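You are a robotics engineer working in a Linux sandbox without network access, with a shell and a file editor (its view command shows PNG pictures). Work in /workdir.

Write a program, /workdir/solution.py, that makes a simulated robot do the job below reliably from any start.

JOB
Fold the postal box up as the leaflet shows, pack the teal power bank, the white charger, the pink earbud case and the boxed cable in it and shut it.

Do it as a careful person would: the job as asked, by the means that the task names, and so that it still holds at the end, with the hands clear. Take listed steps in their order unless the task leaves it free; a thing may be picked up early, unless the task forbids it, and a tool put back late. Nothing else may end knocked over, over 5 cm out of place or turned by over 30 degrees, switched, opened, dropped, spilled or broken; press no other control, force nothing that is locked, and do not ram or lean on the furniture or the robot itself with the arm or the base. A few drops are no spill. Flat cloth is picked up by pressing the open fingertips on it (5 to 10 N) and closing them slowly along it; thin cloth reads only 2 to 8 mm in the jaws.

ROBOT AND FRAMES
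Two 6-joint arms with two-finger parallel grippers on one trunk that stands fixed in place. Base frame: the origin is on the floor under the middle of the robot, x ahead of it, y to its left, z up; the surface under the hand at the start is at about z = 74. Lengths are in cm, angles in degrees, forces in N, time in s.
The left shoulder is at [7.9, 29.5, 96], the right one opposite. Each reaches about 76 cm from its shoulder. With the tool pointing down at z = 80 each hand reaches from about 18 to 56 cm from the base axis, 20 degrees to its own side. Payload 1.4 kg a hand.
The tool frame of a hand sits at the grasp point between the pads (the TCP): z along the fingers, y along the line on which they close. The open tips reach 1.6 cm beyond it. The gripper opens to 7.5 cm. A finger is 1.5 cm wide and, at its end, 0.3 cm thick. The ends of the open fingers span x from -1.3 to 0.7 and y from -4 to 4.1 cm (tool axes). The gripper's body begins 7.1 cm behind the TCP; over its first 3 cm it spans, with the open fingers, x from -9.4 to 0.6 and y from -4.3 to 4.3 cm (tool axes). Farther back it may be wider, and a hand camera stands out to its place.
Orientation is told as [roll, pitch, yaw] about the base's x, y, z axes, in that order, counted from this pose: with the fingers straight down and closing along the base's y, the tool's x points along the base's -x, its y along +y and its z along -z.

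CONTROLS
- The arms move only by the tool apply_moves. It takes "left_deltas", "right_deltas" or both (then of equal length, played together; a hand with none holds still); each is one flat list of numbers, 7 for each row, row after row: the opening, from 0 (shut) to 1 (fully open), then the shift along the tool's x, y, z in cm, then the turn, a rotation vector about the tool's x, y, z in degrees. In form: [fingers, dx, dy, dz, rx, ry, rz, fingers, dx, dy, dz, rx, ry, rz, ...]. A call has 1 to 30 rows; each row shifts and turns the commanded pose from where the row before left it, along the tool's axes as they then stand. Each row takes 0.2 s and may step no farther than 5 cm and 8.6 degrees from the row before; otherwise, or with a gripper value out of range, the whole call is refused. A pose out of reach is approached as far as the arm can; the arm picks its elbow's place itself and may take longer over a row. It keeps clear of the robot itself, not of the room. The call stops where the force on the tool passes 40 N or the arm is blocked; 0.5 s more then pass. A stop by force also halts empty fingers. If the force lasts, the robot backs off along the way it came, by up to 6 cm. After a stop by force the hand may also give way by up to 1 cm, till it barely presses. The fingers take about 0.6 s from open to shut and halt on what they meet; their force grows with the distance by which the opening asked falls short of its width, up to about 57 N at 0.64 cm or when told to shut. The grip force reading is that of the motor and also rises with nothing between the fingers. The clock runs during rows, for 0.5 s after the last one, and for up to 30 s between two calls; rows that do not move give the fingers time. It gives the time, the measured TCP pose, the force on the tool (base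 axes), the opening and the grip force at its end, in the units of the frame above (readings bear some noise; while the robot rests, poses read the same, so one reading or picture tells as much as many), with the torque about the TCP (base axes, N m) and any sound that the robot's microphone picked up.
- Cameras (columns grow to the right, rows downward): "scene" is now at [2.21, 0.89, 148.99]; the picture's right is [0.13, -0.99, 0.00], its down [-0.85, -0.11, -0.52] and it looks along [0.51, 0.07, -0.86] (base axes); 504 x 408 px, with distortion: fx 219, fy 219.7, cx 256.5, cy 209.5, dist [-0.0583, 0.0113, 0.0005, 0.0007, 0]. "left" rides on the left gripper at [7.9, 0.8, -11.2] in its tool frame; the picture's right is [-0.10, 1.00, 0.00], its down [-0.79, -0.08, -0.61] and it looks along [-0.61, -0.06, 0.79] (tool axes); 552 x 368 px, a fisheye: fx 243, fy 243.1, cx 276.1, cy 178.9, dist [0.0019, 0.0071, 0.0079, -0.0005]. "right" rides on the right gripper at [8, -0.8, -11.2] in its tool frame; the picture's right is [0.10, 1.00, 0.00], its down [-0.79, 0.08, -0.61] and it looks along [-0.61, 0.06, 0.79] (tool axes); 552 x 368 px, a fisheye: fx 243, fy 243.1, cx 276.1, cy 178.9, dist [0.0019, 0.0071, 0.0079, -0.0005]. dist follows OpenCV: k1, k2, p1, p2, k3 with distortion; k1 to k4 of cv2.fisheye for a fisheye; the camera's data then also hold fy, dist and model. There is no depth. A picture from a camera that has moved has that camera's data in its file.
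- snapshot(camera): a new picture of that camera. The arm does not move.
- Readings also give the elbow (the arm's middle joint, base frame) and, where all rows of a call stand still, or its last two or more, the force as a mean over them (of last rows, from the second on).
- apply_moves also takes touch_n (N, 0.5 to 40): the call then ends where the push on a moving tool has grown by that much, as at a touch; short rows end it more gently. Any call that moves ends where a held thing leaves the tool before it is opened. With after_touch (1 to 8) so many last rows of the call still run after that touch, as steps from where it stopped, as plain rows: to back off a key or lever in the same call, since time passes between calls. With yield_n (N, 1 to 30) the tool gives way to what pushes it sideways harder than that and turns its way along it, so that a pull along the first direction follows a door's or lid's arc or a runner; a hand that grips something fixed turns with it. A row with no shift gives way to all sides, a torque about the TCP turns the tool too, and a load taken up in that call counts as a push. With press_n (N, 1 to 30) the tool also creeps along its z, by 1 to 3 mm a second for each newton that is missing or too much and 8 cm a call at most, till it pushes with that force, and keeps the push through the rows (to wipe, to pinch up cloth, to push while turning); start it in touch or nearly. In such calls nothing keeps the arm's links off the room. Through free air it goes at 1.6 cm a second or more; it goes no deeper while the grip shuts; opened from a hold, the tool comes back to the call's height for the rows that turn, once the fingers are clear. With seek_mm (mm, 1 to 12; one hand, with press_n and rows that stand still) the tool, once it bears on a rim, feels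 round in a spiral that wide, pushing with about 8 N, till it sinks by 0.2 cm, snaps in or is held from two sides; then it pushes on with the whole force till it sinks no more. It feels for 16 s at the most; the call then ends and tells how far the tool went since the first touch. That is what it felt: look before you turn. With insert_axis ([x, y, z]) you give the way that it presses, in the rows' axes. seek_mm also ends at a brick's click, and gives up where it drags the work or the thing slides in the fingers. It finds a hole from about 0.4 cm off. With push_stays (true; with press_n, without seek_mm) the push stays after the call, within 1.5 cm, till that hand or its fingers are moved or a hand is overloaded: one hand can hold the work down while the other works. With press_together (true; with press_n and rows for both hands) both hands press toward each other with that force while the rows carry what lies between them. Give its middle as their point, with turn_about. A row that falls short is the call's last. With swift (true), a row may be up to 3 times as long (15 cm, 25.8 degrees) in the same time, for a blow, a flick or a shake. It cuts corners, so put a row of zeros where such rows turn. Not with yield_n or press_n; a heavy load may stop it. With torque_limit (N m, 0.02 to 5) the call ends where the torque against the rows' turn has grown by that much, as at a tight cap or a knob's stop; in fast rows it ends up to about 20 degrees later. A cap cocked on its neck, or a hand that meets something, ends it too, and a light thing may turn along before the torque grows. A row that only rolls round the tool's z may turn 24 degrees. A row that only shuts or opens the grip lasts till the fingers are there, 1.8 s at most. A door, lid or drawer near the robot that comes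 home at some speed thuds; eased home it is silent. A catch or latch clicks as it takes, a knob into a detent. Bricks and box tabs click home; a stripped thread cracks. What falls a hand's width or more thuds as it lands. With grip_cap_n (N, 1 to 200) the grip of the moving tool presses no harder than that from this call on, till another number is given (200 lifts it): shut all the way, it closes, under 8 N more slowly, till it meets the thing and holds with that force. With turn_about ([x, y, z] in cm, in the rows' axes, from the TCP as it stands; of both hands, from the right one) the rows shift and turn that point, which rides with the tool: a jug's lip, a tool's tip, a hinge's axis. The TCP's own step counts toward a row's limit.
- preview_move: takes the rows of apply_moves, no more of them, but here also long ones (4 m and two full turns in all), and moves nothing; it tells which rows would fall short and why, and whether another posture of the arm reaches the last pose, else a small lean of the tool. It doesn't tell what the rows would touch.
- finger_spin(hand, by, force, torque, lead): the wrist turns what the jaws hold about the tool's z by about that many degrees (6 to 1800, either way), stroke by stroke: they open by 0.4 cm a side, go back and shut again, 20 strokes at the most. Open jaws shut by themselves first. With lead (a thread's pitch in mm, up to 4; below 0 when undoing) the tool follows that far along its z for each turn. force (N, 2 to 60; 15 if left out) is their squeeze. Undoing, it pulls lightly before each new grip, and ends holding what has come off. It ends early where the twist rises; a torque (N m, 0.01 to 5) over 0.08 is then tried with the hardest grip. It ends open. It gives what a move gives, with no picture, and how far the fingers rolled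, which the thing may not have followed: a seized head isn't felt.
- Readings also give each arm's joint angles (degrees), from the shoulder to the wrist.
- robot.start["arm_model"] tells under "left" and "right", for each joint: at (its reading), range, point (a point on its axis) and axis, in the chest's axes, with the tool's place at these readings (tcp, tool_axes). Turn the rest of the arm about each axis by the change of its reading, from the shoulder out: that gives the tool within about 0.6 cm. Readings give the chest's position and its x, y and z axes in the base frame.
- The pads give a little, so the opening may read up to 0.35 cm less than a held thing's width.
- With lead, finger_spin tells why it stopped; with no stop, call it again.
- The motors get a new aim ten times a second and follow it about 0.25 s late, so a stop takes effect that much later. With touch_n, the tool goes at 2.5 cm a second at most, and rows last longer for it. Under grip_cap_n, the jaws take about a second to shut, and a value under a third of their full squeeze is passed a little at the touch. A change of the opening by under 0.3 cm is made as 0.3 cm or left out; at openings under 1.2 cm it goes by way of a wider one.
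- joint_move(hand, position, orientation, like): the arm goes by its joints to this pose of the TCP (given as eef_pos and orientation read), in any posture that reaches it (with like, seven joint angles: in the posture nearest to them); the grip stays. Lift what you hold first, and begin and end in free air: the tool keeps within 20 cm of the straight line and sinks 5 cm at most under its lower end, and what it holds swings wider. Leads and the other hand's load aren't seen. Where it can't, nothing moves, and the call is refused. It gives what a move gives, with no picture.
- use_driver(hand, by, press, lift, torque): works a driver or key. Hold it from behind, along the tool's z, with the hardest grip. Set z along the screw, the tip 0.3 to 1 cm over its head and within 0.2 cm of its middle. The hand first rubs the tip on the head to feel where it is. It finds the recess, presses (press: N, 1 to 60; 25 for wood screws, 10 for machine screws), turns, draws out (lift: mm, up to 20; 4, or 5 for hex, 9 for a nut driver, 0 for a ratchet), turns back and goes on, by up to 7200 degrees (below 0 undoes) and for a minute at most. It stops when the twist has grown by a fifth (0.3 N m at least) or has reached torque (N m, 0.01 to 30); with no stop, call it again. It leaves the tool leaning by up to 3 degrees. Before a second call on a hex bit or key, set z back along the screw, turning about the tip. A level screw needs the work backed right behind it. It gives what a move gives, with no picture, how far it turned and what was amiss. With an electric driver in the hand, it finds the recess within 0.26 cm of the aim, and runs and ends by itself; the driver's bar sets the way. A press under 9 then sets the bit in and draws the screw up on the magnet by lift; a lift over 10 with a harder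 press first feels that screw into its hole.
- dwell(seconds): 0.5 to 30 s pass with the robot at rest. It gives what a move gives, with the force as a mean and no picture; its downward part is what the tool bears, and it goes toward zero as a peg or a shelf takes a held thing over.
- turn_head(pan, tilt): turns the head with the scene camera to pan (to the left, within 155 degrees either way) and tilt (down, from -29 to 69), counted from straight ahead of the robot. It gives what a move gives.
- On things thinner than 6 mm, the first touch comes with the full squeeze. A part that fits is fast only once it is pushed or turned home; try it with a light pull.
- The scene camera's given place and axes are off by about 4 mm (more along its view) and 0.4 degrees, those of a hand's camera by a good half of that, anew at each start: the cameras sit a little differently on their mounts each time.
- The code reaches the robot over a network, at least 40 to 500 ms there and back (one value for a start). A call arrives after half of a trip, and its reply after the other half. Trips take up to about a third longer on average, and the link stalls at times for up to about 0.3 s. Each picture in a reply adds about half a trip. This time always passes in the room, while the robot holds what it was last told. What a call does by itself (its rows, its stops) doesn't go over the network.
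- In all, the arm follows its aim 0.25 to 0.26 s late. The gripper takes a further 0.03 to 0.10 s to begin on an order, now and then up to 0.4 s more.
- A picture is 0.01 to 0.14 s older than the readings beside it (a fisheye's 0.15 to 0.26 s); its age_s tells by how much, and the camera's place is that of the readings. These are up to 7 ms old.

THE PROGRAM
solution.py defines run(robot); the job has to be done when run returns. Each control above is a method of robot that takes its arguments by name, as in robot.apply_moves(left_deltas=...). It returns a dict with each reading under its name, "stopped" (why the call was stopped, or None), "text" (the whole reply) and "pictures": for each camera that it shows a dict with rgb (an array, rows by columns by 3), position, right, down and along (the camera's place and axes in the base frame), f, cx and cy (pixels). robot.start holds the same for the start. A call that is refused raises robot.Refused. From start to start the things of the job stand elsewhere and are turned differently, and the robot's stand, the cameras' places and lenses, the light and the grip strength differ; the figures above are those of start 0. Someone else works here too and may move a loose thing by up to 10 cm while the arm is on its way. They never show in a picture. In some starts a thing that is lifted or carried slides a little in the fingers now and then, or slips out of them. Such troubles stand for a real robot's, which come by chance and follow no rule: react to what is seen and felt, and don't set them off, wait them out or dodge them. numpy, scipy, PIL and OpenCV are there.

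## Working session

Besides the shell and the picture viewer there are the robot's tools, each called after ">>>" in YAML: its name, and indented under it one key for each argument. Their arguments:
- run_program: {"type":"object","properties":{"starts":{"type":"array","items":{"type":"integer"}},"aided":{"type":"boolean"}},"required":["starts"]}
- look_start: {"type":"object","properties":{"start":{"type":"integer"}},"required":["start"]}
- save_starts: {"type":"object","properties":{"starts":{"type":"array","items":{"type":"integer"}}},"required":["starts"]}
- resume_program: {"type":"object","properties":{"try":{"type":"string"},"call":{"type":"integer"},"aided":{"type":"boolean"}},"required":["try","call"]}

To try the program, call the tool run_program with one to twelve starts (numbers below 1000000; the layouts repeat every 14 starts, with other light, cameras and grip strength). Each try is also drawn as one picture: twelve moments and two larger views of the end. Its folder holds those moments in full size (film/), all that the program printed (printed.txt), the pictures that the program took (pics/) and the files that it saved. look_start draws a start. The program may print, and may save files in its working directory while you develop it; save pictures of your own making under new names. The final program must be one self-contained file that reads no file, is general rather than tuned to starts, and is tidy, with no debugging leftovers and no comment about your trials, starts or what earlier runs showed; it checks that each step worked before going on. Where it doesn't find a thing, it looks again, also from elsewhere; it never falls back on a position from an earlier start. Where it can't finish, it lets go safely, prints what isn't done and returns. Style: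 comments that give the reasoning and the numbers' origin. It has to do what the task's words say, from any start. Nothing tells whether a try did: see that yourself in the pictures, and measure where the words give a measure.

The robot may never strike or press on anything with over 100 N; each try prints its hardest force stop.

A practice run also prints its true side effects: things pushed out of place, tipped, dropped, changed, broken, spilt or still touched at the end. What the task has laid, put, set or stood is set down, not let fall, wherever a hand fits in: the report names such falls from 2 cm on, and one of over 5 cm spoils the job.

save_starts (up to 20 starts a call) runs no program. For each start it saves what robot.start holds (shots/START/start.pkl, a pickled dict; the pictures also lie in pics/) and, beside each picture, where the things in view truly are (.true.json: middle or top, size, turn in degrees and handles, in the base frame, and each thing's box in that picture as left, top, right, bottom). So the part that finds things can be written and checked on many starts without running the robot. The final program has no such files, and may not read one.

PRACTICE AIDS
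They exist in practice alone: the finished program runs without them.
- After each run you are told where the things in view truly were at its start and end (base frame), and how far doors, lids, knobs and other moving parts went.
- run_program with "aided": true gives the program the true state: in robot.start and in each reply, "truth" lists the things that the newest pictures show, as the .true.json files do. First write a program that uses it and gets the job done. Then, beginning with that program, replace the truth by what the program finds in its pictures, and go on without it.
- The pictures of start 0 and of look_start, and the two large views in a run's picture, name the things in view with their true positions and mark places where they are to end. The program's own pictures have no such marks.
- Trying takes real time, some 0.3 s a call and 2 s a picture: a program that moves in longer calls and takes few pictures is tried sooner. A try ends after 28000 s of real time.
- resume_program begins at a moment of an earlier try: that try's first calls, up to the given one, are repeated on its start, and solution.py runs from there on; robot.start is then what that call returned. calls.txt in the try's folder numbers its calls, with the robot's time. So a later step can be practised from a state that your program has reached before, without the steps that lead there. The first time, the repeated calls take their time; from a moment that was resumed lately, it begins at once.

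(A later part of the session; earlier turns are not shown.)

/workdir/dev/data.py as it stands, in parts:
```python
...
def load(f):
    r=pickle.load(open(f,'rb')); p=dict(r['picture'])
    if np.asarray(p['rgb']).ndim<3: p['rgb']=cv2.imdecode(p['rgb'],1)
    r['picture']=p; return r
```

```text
start 52: the program ran to its end; ended at 711 s after 607 calls; force stops 0; side effects: return box front is still touched; return box inner is still touched; picture: runs/111_start52/film.png
truly, at the start (base frame, cm): postal box middle [50.4, -7.2, 74.1], turned -177.0 degrees; teal power bank middle [38.2, 33.2, 75.7], turned -29.0 degrees; postal box inside top [50.5, -7.4, 74.3], turned -177.0 degrees; white charger middle [45.3, 29.4, 75.7], turned -29.0 degrees; pink earbud case middle [51.8, 25.8, 75.7], turned -29.0 degrees; boxed cable middle [58.8, 22.0, 75.6], turned -29.0 degrees; postal box right side middle [38.9, -7.8, 74.1], turned to 0.0 degrees (shut 90.0, open 0.0); postal box right front ear middle [38.3, 3.4, 74.1], turned to -0.0 degrees (shut 90.0, open 0.0); postal box right back ear middle [39.5, -18.8, 74.1], turned to 0.0 degrees (shut 90.0, open 0.0); postal box front wall middle [49.8, 3.9, 74.1], turned to -0.0 degrees (shut 90.0, open 0.0); postal box wall top middle [49.7, 6.6, 74.1], turned to -0.0 degrees (shut 90.0, open 0.0); postal box inner wall middle [49.5, 9.3, 74.1], turned to 0.0 degrees (shut 90.0, open 0.0); work tray middle [48.4, 27.2, 74.3], turned -29.0 degrees; postal box back wall middle [51.1, -18.3, 74.1], turned to -0.0 degrees (shut 90.0, open 0.0); postal box right lid wing middle [41.1, -29.7, 74.1], turned to 0.0 degrees (shut 90.0, open 0.0); postal box lid middle [51.6, -28.8, 74.1], turned to 0.0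 degrees (shut 90.0, open 0.0)
truly, at the end (base frame, cm): postal box middle [38.9, -5.0, 76.2], turned 136.0 degrees; teal power bank middle [38.2, 33.2, 75.7], turned -29.0 degrees; postal box inside top [38.8, -5.1, 76.4], turned 136.0 degrees; white charger middle [45.3, 29.4, 75.7], turned -29.0 degrees; pink earbud case middle [51.8, 25.8, 75.7], turned -29.0 degrees; boxed cable middle [58.8, 22.0, 75.6], turned -29.0 degrees; postal box inner wall middle [44.7, 1.0, 76.8], turned to 100.1 degrees (shut 90.0, open 0.0); postal box front wall middle [45.1, 1.4, 76.5], turned to 89.6 degrees (shut 90.0, open 0.0); postal box wall top middle [45.3, 1.6, 79.0], turned to 80.4 degrees (shut 90.0, open 0.0); postal box right front ear middle [40.4, 5.5, 76.6], turned to 89.6 degrees (shut 90.0, open 0.0); postal box right side middle [32.7, 1.7, 78.5], turned to 89.5 degrees (shut 90.0, open 0.0); postal box left side middle [45.8, -11.0, 78.6], turned to 90.8 degrees (shut 90.0, open 0.0); postal box lid flap middle [22.7, -21.7, 95.9], turned to -4.2 degrees (shut 90.0, open 0.0); postal box right lid wing middle [19.4, -9.9, 88.3], turned to 0.0 degrees (shut 90.0, open 0.0); postal box right back ear middle [29.0, -6.0, 80.5], turned to 89.6 degrees (shut 90.0, open 0.0); postal box left back ear middle [38.2, -15.0, 80.4], turned to 89.0 degrees (shut 90.0, open 0.0)
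truly, parts that move: postal box right side turns from 90 (shut) to 0 (open) degrees: 0 at the start, 0 to 135.5 on the way, 89.5 at the end; postal box right front ear turns from 90 (shut) to 0 (open) degrees: -0 at the start, -2 to 125.1 on the way, 89.6 at the end; postal box right back ear turns from 90 (shut) to 0 (open) degrees: 0 at the start, -2 to 171.9 on the way, 89.6 at the end; postal box front wall turns from 90 (shut) to 0 (open) degrees: -0 at the start, -0 to 90.6 on the way, 89.6 at the end; postal box wall top turns from 90 (shut) to 0 (open) degrees: -0 at the start, -0.1 to 98.1 on the way, 80.4 at the end; postal box inner wall turns from 90 (shut) to 0 (open) degrees: 0 at the start, -0.1 to 109.6 on the way, 100.1 at the end; postal box back wall turns from 90 (shut) to 0 (open) degrees: -0 at the start, -0.4 to 90.5 on the way, 35.2 at the end; postal box right lid wing turns from 90 (shut) to 0 (open) degrees: 0 at the start, 0 to 0.1 on the way, 0 at the end

[ns@7] 9/12 13/14 34/35 60/62 71/74 75/78 
[fs@204] 1/1 19/17 34/30 75/74 77/76 
[bring@353] p 
[fe@372] 64/64,90 71/57,70 
[bring@395] 
[front@405] clicks 2 92/90,81,98 
[fbe@482] 49/51 87/89 
[nbe@516] 49/51 89/90 
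[back@551] 36,6/36,6 
[fw@569] 89/87 
[nw@584] STOP travel robot's body; short by STOP settle robot's body; short by STOP twist robot's body; short by STOP twist robot's body; short by STOP twist robot's body; short by STOP twist robot's body; short by STOP twist robot's body; short by -2/0 STOP travel robot's body; short by STOP settle robot's body; short by STOP twist robot's body; short by STOP twist robot's body; short by STOP twist robot's body; short by STOP twist robot's body; short by

start 53: the program ran to its end; ended at 1310 s after 891 calls; force stops 0; side effects: none; picture: runs/111_start53/film.png
truly, at the start (base frame, cm): postal box middle [52.5, -20.6, 74.1], turned 173.0 degrees; teal power bank middle [68.8, 9.2, 75.7], turned 178.0 degrees; postal box inside top [52.4, -20.8, 74.3], turned 173.0 degrees; white charger middle [60.8, 9.4, 75.7], turned 178.0 degrees; pink earbud case middle [53.5, 9.8, 75.7], turned 178.0 degrees; boxed cable middle [45.5, 10.1, 75.6], turned 178.0 degrees; postal box right side middle [41.0, -19.1, 74.1], turned to 0.0 degrees (shut 90.0, open 0.0); postal box right front ear middle [42.5, -8.0, 74.1], turned to -0.0 degrees (shut 90.0, open 0.0); postal box right back ear middle [39.6, -30.1, 74.1], turned to 0.0 degrees (shut 90.0, open 0.0); postal box front wall middle [53.9, -9.7, 74.1], turned to -0.0 degrees (shut 90.0, open 0.0); postal box wall top middle [54.3, -6.9, 74.1], turned to -0.0 degrees (shut 90.0, open 0.0); postal box inner wall middle [54.6, -4.3, 74.1], turned to 0.0 degrees (shut 90.0, open 0.0); postal box back wall middle [51.0, -31.6, 74.1], turned to -0.0 degrees (shut 90.0, open 0.0); postal box right lid wing middle [39.1, -41.0, 74.1], turned to 0.0 degrees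 (shut 90.0, open 0.0); postal box lid middle [49.6, -42.1, 74.1], turned to 0.0 degrees (shut 90.0, open 0.0); postal box left side middle [63.9, -22.1, 74.1], turned to 0.0 degrees (shut 90.0, open 0.0)
truly, at the end (base frame, cm): postal box inside top [38.2, -6.0, 74.3], turned -179.0 degrees; postal box back wall middle [38.4, -14.6, 76.6], turned to 87.5 degrees (shut 90.0, open 0.0); postal box right lid wing middle [29.4, -6.5, 76.8], turned to 88.6 degrees (shut 90.0, open 0.0); postal box right side middle [29.1, -6.0, 76.6], turned to 91.2 degrees (shut 90.0, open 0.0); postal box lid middle [38.2, -6.5, 78.7], turned to 94.4 degrees (shut 90.0, open 0.0); postal box wall top middle [38.0, 2.6, 79.0], turned to 81.4 degrees (shut 90.0, open 0.0); postal box front wall middle [37.9, 2.9, 76.6], turned to 89.6 degrees (shut 90.0, open 0.0)
truly, parts that move: postal box right side turns from 90 (shut) to 0 (open) degrees: 0 at the start, 0 to 136.9 on the way, 91.2 at the end; postal box right front ear turns from 90 (shut) to 0 (open) degrees: -0 at the start, -4.9 to 120.2 on the way, 89.6 at the end; postal box right back ear turns from 90 (shut) to 0 (open) degrees: 0 at the start, -4.9 to 170.2 on the way, 89.5 at the end; postal box front wall turns from 90 (shut) to 0 (open) degrees: -0 at the start, -0 to 90.6 on the way, 89.6 at the end; postal box wall top turns from 90 (shut) to 0 (open) degrees: -0 at the start, -0 to 98.5 on the way, 81.4 at the end; postal box inner wall turns from 90 (shut) to 0 (open) degrees: 0 at the start, 0 to 110.2 on the way, 99 at the end; postal box back wall turns from 90 (shut) to 0 (open) degrees: -0 at the start, -0.5 to 90.5 on the way, 87.5 at the end; postal box right lid wing turns from 90 (shut) to 0 (open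) degrees: 0 at the start, 0 to 163.1 on the way, 88.6 at the end

[ns@7] 6/8 7/10 9/12 43/39 67/70 77/79 78/81 
[fs@232] 6/6 14/11 28/25 41/39 71/74 76/78 
[bring@397] p 
[fe@416] 63/63,87 76/66,70 
[bring@438] 
[front@448] clicks 2 92/90,81,98 
[fbe@528] 52/52 89/90 
[nbe@563] 52/51 89/90 
[back@598] 38,8/37,7 
[fw@616] 89/88 
[nw@632] STOP travel robot's body; short by 90/89 
[tuck@645] 56/52 
[stock@665] boxe in 
[stock@688] pink in 
[stock@711] whit hook 
[stock@724] whit in 
[stock@758] teal hook 
[stock@772] teal in 
[stock@796] teal in 
[stock@817] 
[shut@820] ajar -10/88,94,84 ajar 1/88,94,84 END 891 90,88,94,84,89,88?
The box is folded, packed and shut.
```

```bash
cd /workdir; for s in 47 49 53; do echo "#### $s"; sed -n '/^== shut/,$p' runs/111_start$s/detail.txt | cut -c1-175 | head -48; done
```

```text
#### 47
== shut call 906
  v98 r c910 0.86 at 40.0,-7.0,-1 err[-0.3 -0.   0.5] [-1.4 -1.3 -0.1] [0.1 0.1 0.2] back wall 35/33
  v99 l c913 0.82 at 40.0,-7.0,-1 err[-0.3 -0.   0.5] [-2.7 -3.2 -3.1] [-0.7  0.3  0.6]
over 90,50,50 | 88,86 | 90,90 [-0. -3.  2.] [0. 1. 0.] [40.3, -6.2] -2 
  v100 l c926 0.81 at 40.0,-7.0,-1 err[-0.  -1.6  2.5] [-2.2 -1.7 -2.6] [-1.  -1.6  0.1] lid 70/70 tuck 47/50
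low 90,70,50 | 88,87? | 90,90? [ 1. -3.  2.] [-0.  0.  0.] [40.0, -5.4] -3 
18 90,70,50 | 88,87? | 90,90? [-0.  0.  1.] [-1.  1.  1.] [40.0, -5.4] -3 
21 88,68,70 | 88,87? | 90,90? [-0. -2.  3.] [-2.  2.  0.] [40.0, -5.4] -3 
23 88,66,97 | 88,87? | 90,90? [ 1. -3.  3.] [-1.  4. -0.] [40.0, -5.4] -3 
17 90,65,96 | 88,87? | 90,90? [ 1. -7.  8.] [ 1.  2. -3.] [40.0, -5.2] -3 
12 90,67,93 | 88,87? | 90,90? [-1. -8. 13.] [ 2.  2. -5.] [39.9, -4.8] -2 
7 90,75,85 | 88,87? | 90,90? [ 1. -5. 13.] [ 1.  2. -1.] [39.9, -4.8] -2 
pressed 91,87,21 | 88,87? | 91,90? [ 3. -5. 21.] [ 1. -1.  1.] [39.9, -4.7] -2 
  v101 l c964 0.76 at 38.4,-4.5,-1 err[-1.5  0.2  1.2] [-2.6 -3.  -2.5] [-1.5  0.3  0.4] back wall 94/85 lid 85/74 tuck 65/42
check 85,73,42 | 88,87? | 89,90? [2. 1. 1.] [ 1. -0.  0.] [39.9, -4.7] -2 
  v102 l c971 0.82 at 38.5,-4.4,-2 err[-1.2  0.2  1.1] [-2.8 -4.4 -2.8] [-1.5  0.4  0.4] lid 54/51 tuck 42/42
check 52,51,42 | 88,86 | 89,90? [0. 0. 0.] [ 2. -1. -0.] [39.7, -4.6] -3 
SETBACK the lid does not stay shut 974
  v103 s c982 0.90 at 40.2,-3.7,-0 err[0.5 0.9 2.5] back wall 47/52
  v104 r c985 0.79 at 39.9,-3.9,-1 err[0.2 0.7 2.4] [ 0.1 -1.1  1. ] [0.1 0.2 0.3]
== shut call 985
  v105 r c989 0.95 at 39.6,-4.4,-2 err[-0.1  0.2  1.4] [-1.4 -1.1 -0.3] [0.1 0.1 0.2] back wall 47/52 lid 56/51
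  v106 l c992 0.80 at 39.6,-4.4,-2 err[-0.1  0.2  1.4] [-2.3 -3.8 -2.3] [-0.6  0.4  0.7]
over 82,63,42 | 88,87 | 89,89 [-2. -0.  1.] [-1.  0.  0.] [39.9, -3.9] -3 
  v107 l c1003 0.87 at 39.6,-4.4,-2 err[-0.3 -0.5  1.4] [-1.2 -1.8 -3.3] [-1.  -0.5  0.5] lid 72/73 tuck 35/42
low 89,73,42 | 88,87? | 90,90? [-2. -1.  1.] [ 0.  0. -1.] [39.9, -3.9] -3 
18 89,73,43 | 88,87? | 90,90? [-1. -1.  1.] [-1.  2. -1.] [39.9, -3.9] -3 
21 86,74,64 | 88,87? | 90,90? [ 3. -3.  3.] [-1.  3. -0.] [39.9, -3.9] -3 
23 87,69,95 | 88,87? | 90,90? [-1. -4.  4.] [-1.  3. -1.] [39.9, -3.9] -3 
17 90,66,96 | 88,87? | 90,90? [-1. -6.  8.] [1. 2. 1.] [39.8, -3.6] -3 
12 90,70,100 | 88,87? | 90,90? [ 0. -4.  9.] [ 2.  2. -0.] [39.8, -3.2] -2 
7 87,84,93 | 88,87? | 89,90? [-1. -2.  2.] [0. 1. 1.] [39.8, -3.1] -2 
pressed 88,94,86 | 88,87? | 90,90? [ 2. -2. 13.] [ 1. -1.  0.] [39.8, -3.1] -2 
  v108 l c1040 0.75 at 38.5,-2.9,-2 err[-1.3  0.2  0.3] [-2.5 -4.4 -2.7] [-1.5  0.3  0.4] front wall 100/90 back wall 93/88 lid 89/95
check 88,95,86? | 88,87? | 90,90? [ 0.  0. -0.] [-0.  0.  0.] [39.8, -3.1] -2 
  v109 l c1047 0.75 at 38.4,-2.7,-2 err[0. 0. 0.] [-2.9 -4.  -3. ] [-1.5  0.4  0.3] front wall 102/90 back wall 93/88 lid 90/95
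check 88,95,86? | 88,87? | 90,90? [ 0. -0. -0.] [-2. -0.  1.] [39.8, -3.1] -2 
#### 49
== shut call 716
  v77 r c720 0.86 at 39.8,-6.4,-0 err[ 0.4 -0.4 -0.2] [ 1.5 -2.9 -1.6] [-0.1  0.1  0.2] back wall 36/34
  v78 l c723 0.80 at 39.8,-6.4,-0 err[ 0.4 -0.4 -0.2] [-0.5 -1.1  0.1] [ 0.6 -0.4 -0. ] inner wall 107/100
over 90,40,51? | 88,90 | 90,90 [ 1. -3.  1.] [-0.  0.  0.] [39.4, -5.3] 0 
  v79 l c735 0.74 at 39.8,-6.4,-0 err[ 0.4 -1.1 -0.2] [-0.4 -1.6  0.3] [ 0.5 -1.1  0.1] inner wall 108/100 lid 67/66 tuck 50/51
low 90,66,51 | 88,90? | 90,90? [ 1. -1.  2.] [ 0. -0.  0.] [39.4, -5.3] 0 
18 90,66,51 | 88,90? | 90,90? [ 1. -0.  2.] [-1.  2. -0.] [39.4, -5.3] 0 
21 90,63,69 | 88,90? | 90,90? [ 2. -2.  2.] [ 1.  2. -0.] [39.4, -5.3] 0 
23 90,59,99 | 88,90? | 90,90? [-1. -4.  4.] [-1.  3.  0.] [39.4, -5.3] 0 
17 90,65,94 | 88,90? | 90,90? [ 1. -6.  7.] [ 0.  3. -3.] [39.4, -5.3] 0 
12 90,66,93 | 88,90? | 90,90? [-1. -6. 10.] [0. 1. 0.] [39.3, -4.8] 0 
7 90,70,97 | 88,90? | 90,90? [-0. -5. 11.] [1. 2. 1.] [39.2, -4.2] 0 
pressed 88,90,-6 | 88,90? | 89,90? [ 0. -3. 14.] [ 1.  3. -1.] [39.2, -4.2] 0 
  v80 l c772 0.80 at 38.4,-3.9,-0 err[-0.8  0.3 -0.1] [ 3.5 -1.5  0.3] [-0.2 -0.5  0.1] inner wall 108/100 lid 91/70 tuck 82/23
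check 84,70,23 | 88,90 | 89,89 [ 1. -0.  0.] [ 2.  1. -0.] [39.2, -4.2] 0 
  v81 l c779 0.81 at 38.5,-4.6,-0 err[-0.6 -0.4 -0.3] [ 0.3 -1.7 -0. ] [-0.2 -0.4  0.1] inner wall 108/100 lid 55/52 tuck 26/23
check 52,52,23 | 88,90 | 88,89 [ 1.  0. -0.] [-0. -0. -0.] [39.1, -4.2] 0 
SETBACK the lid does not stay shut 782
  v82 s c790 0.88 at 39.3,-4.1,0 err[0.2 0.1 0.4] back wall 47/52 tuck 29/23
  v83 r c793 0.81 at 39.3,-4.3,0 err[ 0.2 -0.1  0.3] [ 3.  -0.9 -0.8] [-0.1  0.1  0.1] lid 57/52
== shut call 793
  v84 r c797 0.82 at 39.8,-3.9,-0 err[ 0.7  0.3 -0.2] [ 2.2 -2.7 -1.5] [-0.1  0.   0.2] back wall 45/52 lid 60/52
  v85 l c800 0.77 at 39.8,-3.9,-0 err[ 0.7  0.3 -0.2] [ 0.8 -1.5  0.3] [0.7 0.2 0.3] inner wall 108/100 back wall 44/52 lid 58/52
over 81,61,22 | 88,90 | 89,89 [-2. -1. -0.] [-1. -0.  0.] [39.2, -3.6] 0 
  v86 l c811 0.69 at 39.8,-3.9,-0 err[ 0.6 -0.3 -0.2] [-0.1 -1.  -0.4] [ 0.8 -0.3  0.3] inner wall 108/100 lid 72/72 tuck 18/22
low 88,72,22 | 88,90? | 89,89? [-2. -1.  1.] [ 2. -0. -0.] [39.2, -3.6] 0 
18 86,75,22 | 88,90? | 89,89? [-0. -1.  1.] [-0.  2.  1.] [39.2, -3.6] 0 
21 85,73,42 | 88,90? | 89,89? [ 1. -3.  3.] [ 2.  4. -0.] [39.1, -3.8] 1 
23 85,68,72 | 88,90? | 89,89? [ 2. -8.  7.] [-1.  7. -3.] [39.0, -3.8] 2 
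17 88,70,76 | 88,90? | 90,89? [-0. -6.  7.] [ 0.  6. -3.] [39.0, -3.8] 2 
12 90,70,66 | 88,90? | 90,89? [-1. -7. 10.] [ 1.  7. -4.] [38.9, -3.7] 2 
7 86,82,31 | 88,90? | 89,89? [ 1. -7. 11.] [ 1.  8. -4.] [38.9, -3.7] 2 
pressed 91,88,12 | 88,90? | 90,89? [ 1. -6. 20.] [ 1. -1.  0.] [38.9, -3.7] 2 
  v87 l c849 0.76 at 38.4,-4.3,1 err[-0.5 -0.6 -0.7] [ 0.1 -1.4 -0.1] [-0.2 -0.4  0.2] inner wall 108/100 lid 74/76 tuck 19/20
check 85,76,20 | 88,90? | 89,89? [ 1.  0. -1.] [ 1. -0.  0.] [38.9, -3.7] 2 
  v88 l c857 0.70 at 38.4,-4.3,1 err[-0.4 -0.6 -0.7] [ 0.2 -1.3 -0.5] [-0.1 -0.6  0.2] inner wall 108/100 lid 71/76 tuck 14/20
low 85,76,20 | 88,90? | 89,89? [ 1.  0. -0.] [1. 0. 0.] [38.8, -3.7] 2 
18 85,75,23 | 88,90? | 89,89? [-1. -0.  1.] [-1.  0.  1.] [38.8, -3.7] 2 
21 85,72,48 | 88,90? | 89,89? [ 1. -4.  3.] [-1.  6. -1.] [38.8, -3.7] 3 
23 84,68,78 | 88,90? | 89,89? [ 2. -6.  6.] [-1.  6. -2.] [38.8, -3.7] 3 
17 88,70,80 | 88,90? | 89,89? [ 0. -6.  8.] [ 2.  5. -4.] [38.8, -3.7] 3 
12 90,69,74 | 88,90? | 90,89? [ 0. -8. 10.] [ 1.  6. -6.] [38.7, -3.7] 3 
7 86,80,37 | 88,90? | 89,89? [ 0. -9. 15.] [ 1.  8. -6.] [38.7, -3.7] 3 
pressed 91,88,10 | 88,90? | 90,89? [ 0. -5. 17.] [ 0.  1. -1.] [38.7, -3.7] 3 
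  v89 l c895 0.70 at 38.1,-4.4,2 err[-0.6 -0.7 -0.6] [-0.5 -1.2 -0.2] [-0.2 -0.4  0.1] inner wall 108/100 lid 79/75 tuck 83/24
check 85,74,24 | 88,90? | 89,89? [ 0. -0. -0.] [0. 0. 1.] [38.7, -3.7] 3 
  v90 l c902 0.75 at 38.1,-4.4,2 err[-0.6 -0.7 -0.6] [-0.1 -1.2 -0.4] [-0.3 -0.6  0.2] inner wall 109/100 lid 73/76 tuck 18/24
low 85,76,24 | 88,90? | 89,89? [-0. -0.  0.] [ 2. -1. -0.] [38.7, -3.7] 3 
#### 53
== shut call 820
  v91 r c824 0.85 at 38.3,-7.5,1 err[-0.1 -0.3  0.2] [ 0.4 -2.5 -4.3] [-0.1 -0.1  0.2] back wall 37/35
  v92 l c827 0.82 at 38.3,-7.5,1 err[-0.1 -0.3  0.2] [ 0.1  1.3 -0.2] [-0.   0.4 -0.2]
over 90,44,51 | 89,88 | 90,90 [-1. -1.  2.] [-1.  1.  1.] [38.4, -6.7] 1 
  v93 l c840 0.79 at 38.3,-7.5,1 err[-0.1 -0.9  0.2] [ 0.6  1.3 -0. ] [-0.4 -0.1 -0.3] lid 69/68 tuck 47/51
low 90,68,51 | 89,88? | 90,90? [-0. -2.  2.] [ 0.  1. -0.] [38.4, -6.6] 1 
18 90,68,51 | 89,88? | 90,90? [-1. -1.  2.] [-1.  2.  0.] [38.4, -6.6] 1 
21 89,67,72 | 89,88? | 90,90? [-1. -1.  2.] [1. 2. 0.] [38.4, -6.6] 1 
23 88,65,97 | 89,88? | 90,90? [-2. -4.  3.] [-2.  4. -1.] [38.4, -6.6] 1 
17 90,66,97 | 89,88? | 90?,90? [ 1. -5.  8.] [ 1.  2. -4.] [38.2, -6.3] 1 
12 90,69,97 | 89,88? | 90?,90? [ 1. -6. 10.] [ 1.  2. -3.] [38.2, -5.8] 1 
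7 87,85,91 | 89,88? | 90,90? [ 0. -2.  5.] [ 0.  0. -1.] [38.2, -5.8] 1 
pressed 89,93,85 | 89,88? | 90,90? [ 0. -3. 12.] [ 1. -1. -0.] [38.2, -5.8] 1 
  v94 l c878 0.70 at 38.0,-7.2,1 err[0. 0. 0.] [-1.2  1.6 -0.2] [-0.1  0.7 -0.4] back wall 97/88 lid 92/94 tuck 73/84
check 88,94,84 | 89,88? | 90,90? [ 0. -0. -0.] [ 1.  0. -0.] [38.2, -5.8] 1 
  v95 l c885 0.75 at 37.9,-5.8,1 err[0. 0. 0.] [-0.   1.4 -0.2] [-0.1  0.7 -0.1] lid 90/94 tuck 64/84
check 88,94,84 | 89,88? | 90,90? [-0. -0. -0.] [ 1. -0. -0.] [38.2, -5.8] 1 
```

```bash
cd /workdir && cat runs/111_start43/detail.txt | cut -c1-200; echo; sed -n '/^== stock call 674/,$p' runs/111_start42/detail.txt | cut -c1-150 | head -24; sed -n '/^== stock call 786/,$p' runs/111_start50/detail.txt | cut -c1-150 | head -12;  sed -n '/^== stock call 1117/,$p' runs/111_start50/detail.txt | cut -c1-150 | head -12; sed -n '/^== stock call 753/,/^== stock call 786/p' runs/111_start50/detail.txt | cut -c1-150; sed -n '/^== stock call 724/,/^== stock call 817/p' runs/111_start53/detail.txt | cut -c1-150 | grep -v "pink\|boxed"
```

```text
  v1 s c4 0.79 at 35.1,-5.7,16 err[-0.   0.9 -0.4]
  v2 r c7 0.00 at 35.1,-5.7,16 err[-0.   0.9 -0.4] [0. 0. 0.] [0. 0. 0.]
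SETBACK the box does not look as it should 7
  v3 s c15 0.80 at 35.1,-5.7,16 err[-0.   0.9 -0.4]
  v4 r c18 0.00 at 35.1,-5.7,16 err[-0.   0.9 -0.4] [0. 0. 0.] [0. 0. 0.]
SETBACK the box does not look as it should 18
  v5 s c26 0.80 at 35.1,-5.7,16 err[-0.   0.9 -0.4]
  v6 r c29 0.00 at 35.1,-5.7,16 err[-0.   0.9 -0.4] [0. 0. 0.] [0. 0. 0.]
SETBACK the box does not look as it should 29

== stock call 674
  v65 l c677 0.93 at 38.7,-6.1,1 err[-0.5 -0.8  0.6] [ 0.8 -0.  -1.7] [-0.5 -0.3 -0.5]
   item teal  [0.0] NO [62.7, 11.8, 75.7] 238 
   item white [0.0] NO [55.9, 16.0, 75.7] 238 
   item pink  [0.81] [35.  -2.  74.3] 0 [35.5, -1.2, 75.3] 179 
   item boxed [0.92] [42.4 -2.8 74.3] 179 [42.9, -1.9, 75.2] 180 
   item teal  [0.87] [62.5 11.6 74.7] 57 [62.7, 11.8, 75.7] 238 
   item white [0.68] [56.2 16.3 74.7] 56 [55.9, 16.0, 75.7] 238 
   item white [0.39, 0.25] NO [55.9, 16.0, 75.7] 238 
== stock call 684
  v69 l c687 0.92 at 38.8,-6.0,1 err[-0.4 -0.7  0.6] [ 0.8  0.1 -1.8] [-0.5 -0.3 -0.4]
   item teal  [0.0] NO [62.7, 11.8, 75.7] 238 
   item white [0.0] NO [55.9, 16.0, 75.7] 238 
   item pink  [0.79] [35.1 -1.9 74.3] -1 [35.5, -1.2, 75.3] 179 
   item boxed [0.91] [42.5 -2.6 74.3] 0 [42.9, -1.9, 75.2] 180 
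   item teal  [0.88] [62.5 11.6 74.7] 57 [62.7, 11.8, 75.7] 238 
   item white [0.68] [56.2 16.4 74.7] 56 [55.9, 16.0, 75.7] 238 
   item white [0.4, 0.27] NO [55.9, 16.0, 75.7] 238 
== stock call 694
  v73 l c697 0.92 at 38.8,-6.0,1 err[-0.4 -0.7  0.6] [ 0.9  0.1 -1.8] [-0.5 -0.3 -0.4]
   item teal  [0.0] NO [62.7, 11.8, 75.7] 238 
   item white [0.0] NO [55.9, 16.0, 75.7] 238 
   item pink  [0.8] [35.  -1.8 74.3] -2 [35.5, -1.2, 75.3] 179 
   item boxed [0.94] [42.5 -2.6 74.3] 179 [42.9, -1.9, 75.2] 180 
== stock call 786
  v73 l c789 0.91 at 39.5,-7.3,-0 err[-0.3  0.9 -0. ] [-5.2 -0.6  1.3] [-1.3 -0.1  0.2]
   item teal  [0.0] NO [68.8, 14.3, 75.7] -80 
   item white [0.0] NO [60.9, 12.8, 75.7] -80 
   item pink  [0.82] [35.4 -3.5 74.3] -15 [35.5, -4.5, 75.3] -14 
   item boxed [0.89] [43.4 -4.1 74.3] -1 [43.3, -4.9, 75.2] 0 
   item teal  [0.84] [67.8 14.1 74.7] 102 [68.8, 14.3, 75.7] -80 
   item white [0.67] [60.  13.7 74.7] 102 [60.9, 12.8, 75.7] -80 
   item white [0.41, 0.36] NO [60.9, 12.8, 75.7] -80 
== stock call 795
  v77 l c798 0.90 at 39.6,-7.3,0 err[-0.2  0.9  0. ] [-5.1 -0.5  1.3] [-1.3 -0.1  0.2]
   item teal  [0.0] NO [68.8, 14.3, 75.7] -80 
== stock call 1117
  v206 l c1120 0.91 at 39.6,-7.4,0 err[-0.2  0.8  0.2] [-5.5 -0.5  1.3] [-1.3 -0.1  0.1]
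   item teal  [0.0] NO [68.8, 14.3, 75.7] -80 
   item white [0.61] [ 34.9 -10.3  74.3] 90 [34.8, -12.2, 75.3] -90 
   item pink  [0.82] [35.4 -3.5 74.3] 165 [35.5, -4.5, 75.3] -14 
   item boxed [0.9] [43.4 -4.  74.3] 2 [43.3, -4.9, 75.2] 0 
   item teal  [0.82] [67.8 14.1 74.7] 102 [68.8, 14.3, 75.7] -80 
   item teal  [0.18] NO [68.8, 14.3, 75.7] -80 
== stock call 1126
  v210 l c1129 0.90 at 39.6,-7.4,0 err[-0.2  0.8  0. ] [-5.5 -0.7  1.3] [-1.3 -0.1  0. ]
   item teal  [0.0] NO [68.8, 14.3, 75.7] -80 
   item white [0.61] [ 34.8 -10.4  74.3] 89 [34.8, -12.2, 75.3] -90 
== stock call 753
  v67 l c756 0.91 at 40.0,-8.1,-1 err[-0.   0.9  0.4] [-4.4 -0.6  1.3] [-1.3 -0.1  0.3]
   item teal  [0.0] NO [68.8, 14.3, 75.7] -80 
   item white [0.0] NO [60.9, 12.8, 75.7] -80 
   item pink  [0.0] NO [53.6, 11.7, 75.7] -80 
   item boxed [0.82] [43.9 -4.7 74.3] -3 [43.6, -5.6, 75.2] 0 
   item teal  [0.81] [67.6 14.4 74.7] 102 [68.8, 14.3, 75.7] -80 
   item white [0.7] [59.8 13.8 74.7] 103 [60.9, 12.8, 75.7] -80 
   item pink  [0.78] [52.7 11.7 74.7] -82 [53.6, 11.7, 75.7] -80 
   item pink  [0.83] [52.7 11.7 74.7] 100 [53.6, 11.7, 75.7] -80 
  v71 l c770 0.81 at 37.2,-13.9,14 err[-0.3  1.   0. ] [-5.2 -1.1  1.1] [-1.2 -0.1  0. ]
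  v72 l c779 0.86 at 37.0,-13.8,14 err[-0.4  0.8  0.9] [-4.3 -1.9  1.4] [-1.3 -0.1  1.2]
== stock call 786
== stock call 724
  v70 l c727 0.91 at 36.8,-9.1,8 err[-0.1 -0.2 -0.6] [ 1.2  1.1 -0.9] [-0.   0.8 -0.5]
   item teal  [0.0] NO [68.8, 9.2, 75.7] 268 
   item white [0.0] NO [48.7, 9.5, 75.7] 268 
   item teal  [0.83] [68.9  9.6 74.7] -92 [68.8, 9.2, 75.7] 268 
   item white [0.68] [48.9 11.2 74.7] -96 [48.7, 9.5, 75.7] 268 
   item white [0.69] [48.8 10.9 74.7] -94 [48.7, 9.5, 75.7] 268 
  v74 l c741 0.82 at 36.5,-9.3,9 err[-0.4 -0.4 -0.1] [ 1.3  1.4 -0.3] [-0.1  0.7 -0.8]
  v75 l c751 0.88 at 37.0,-9.0,9 err[ 0.1 -0.1 -0. ] [ 0.7  1.4 -0.4] [-0.1  0.7 -0.3]
== stock call 758
  v76 l c761 0.92 at 38.7,-7.4,0 err[-0.1 -0.4  0. ] [ 1.1  1.4 -0.2] [-0.1  0.7 -0.4]
   item teal  [0.0] NO [68.8, 9.2, 75.7] 268 
   item white [0.69] [ 34.2 -10.4  74.3] 90 [34.1, -11.0, 75.3] 270 
   item teal  [0.86] [68.8  9.6 74.7] 88 [68.8, 9.2, 75.7] 268 
   item teal  [0.83] [68.9  8.9 74.7] 89 [68.8, 9.2, 75.7] 268 
== stock call 772
  v80 l c775 0.93 at 38.3,-7.6,1 err[-0.1 -0.4  0.1] [ 1.1  1.4 -0.5] [-0.1  0.7 -0.5]
   item teal  [0.0] NO [53.7, 9.7, 75.7] 268 
   item white [0.65] [ 33.8 -10.7  74.3] -90 [33.8, -11.3, 75.3] -89 
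   item teal  [0.89] [53.7 10.1 74.7] 88 [53.7, 9.7, 75.7] 268 
   item teal  [0.79] [53.6 10.3 74.7] 88 [53.7, 9.7, 75.7] 268 
  v84 l c790 0.76 at 38.5,-7.5,1 err[ 0.1 -0.3  0. ] [ 1.9  1.1 -0.2] [-0.1  0.7 -0.5]
== stock call 796
  v85 l c799 0.92 at 38.2,-7.7,1 err[-0.2 -0.5  0.2] [ 1.1  1.3 -0.3] [-0.1  0.7 -0.5]
   item teal  [0.88] [ 42.4 -11.   74.3] 1 [42.2, -10.4, 75.3] 1 
   item white [0.66] [ 33.8 -10.8  74.3] 91 [33.8, -11.3, 75.3] -89 
   item teal  [0.84] [ 42.7 -10.8  74.3] 1 [42.2, -10.4, 75.3] 1 
  v88 l c811 0.74 at 38.3,-7.8,1 err[-0.1 -0.6 -0.1] [ 1.6  1.1 -0.2] [-0.1  0.7 -0.6]
== stock call 817
```

```bash
cd /workdir && cat dev/showi.py | head -20; sed -n '/^== back call/,/^== far wing/p' runs/111_start44/detail.txt | cut -c1-170; sed -n '/^== shut/,$p' runs/111_start44/detail.txt | cut -c1-170 | head -12; python - <<'EOF'
import pickle,cv2,numpy as np
ims=[]
for f in ('runs/111_start43/v002.pkl','runs/111_start42/i068.pkl','runs/111_start42/i067.pkl','runs/111_start50/i076.pkl','runs/111_start50/i209.pkl','runs/111_start50/i208.pkl'):
    d=pickle.load(open(f,'rb')); ims.append(cv2.imdecode(d['picture']['rgb'],1)[:,:,::-1])
cv2.imwrite('tmp/o.png',np.vstack([np.hstack(ims[:3]),np.hstack(ims[3:])]))
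EOF
```

```text
import sys,pickle,glob,cv2,numpy as np
sys.path.insert(0,'/workdir/dev'); from sheet import sheet
ims=[]
for f in sys.argv[3:]:
    d=pickle.load(open(f,'rb')); im=cv2.imdecode(d['picture']['rgb'],1)[:,:,::-1].copy(); cv2.putText(im,f[-8:-4]+' '+str(d.get('tag',d.get('who',''))),(4,14),0,0.55,(0,255,255),1); ims.append(im)
sheet(ims,'/workdir/tmp/o.png',int(sys.argv[1]),float(sys.argv[2]))
== back call 527
  v45 r c530 0.85 at 41.7,-12.4,-0 t0 err[0.1 0.4 0.8] [-2.4 -0.9 -0.4] [-0.1  0.2  0.3] back wall -0/0
   STOP raise_back<fold_back<run stopped in row 7 (right hand): force 40 N 
under -2,-1,0 | 0,0? | 88,89 [-0.  2.  1.] [1. 0. 1.] [41.6, -12.4] 0 11
up 58,64,-0 | 0,0 | 88,89? [ 0. -3.  1.] [-0.  1. -0.] [41.8, -12.5] 0 
  v46 r c547 0.80 at 41.7,-12.3,-0 t-1 err[ 0.   0.4 -0.1] [-2.4 -0.9 -0.5] [-0.1  0.2  0.3] back wall 25/22
== far wing call 547
== shut call 727
  v87 r c731 0.83 at 39.6,-6.9,-1 err[0.2 0.2 0.1] [-2.4 -1.  -1.1] [-0.1  0.2  0.3] back wall 23/19
  v88 l c734 0.78 at 39.6,-6.9,-1 err[0.2 0.2 0.1] [-0.  -5.7 -1.8] [-0.3 -0.1 -0.1]
   STOP swing_lid<shut<run stopped in row 7 (right hand): force 45 N 
over 55,64,48 | 82,87 | 88,89 [ 0. -7.  5.] [0. 4. 1.] [40.2, -4.5] 3 
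  v89 l c748 0.67 at 39.6,-6.9,-1 err[  0.1 -10.9   0.1] [ 0.3 -4.  -2.6] [  0.3 -11.6   0.3] back wall 66/38 lid 47/46
low 39,46,48? | 81?,87? | 86,89 [-1. -2. -1.] [ 1. -0. -0.] [39.5, 4.0] -1 
SETBACK the lid does not come down 751
  v90 s c761 0.87 at 39.3,4.6,-2 err[-0.2  0.6 -0.8] back wall 33/23 lid 20/32 tuck 54/47
  v91 r c764 0.89 at 39.7,4.3,-2 err[ 0.2  0.3 -0.7] [-0.3 -2.2 -2.3] [-0.1  0.2  0.4] back wall 32/24 lid 20/32 tuck 54/47
== shut call 764
  v92 l c768 0.87 at 39.6,3.0,0 err[ 0.1 -1.   1.3] [ 3.  -3.8 -1.7] [-0.8 -0.2  0.1] back wall 32/24 lid 20/32 tuck 54/47
```

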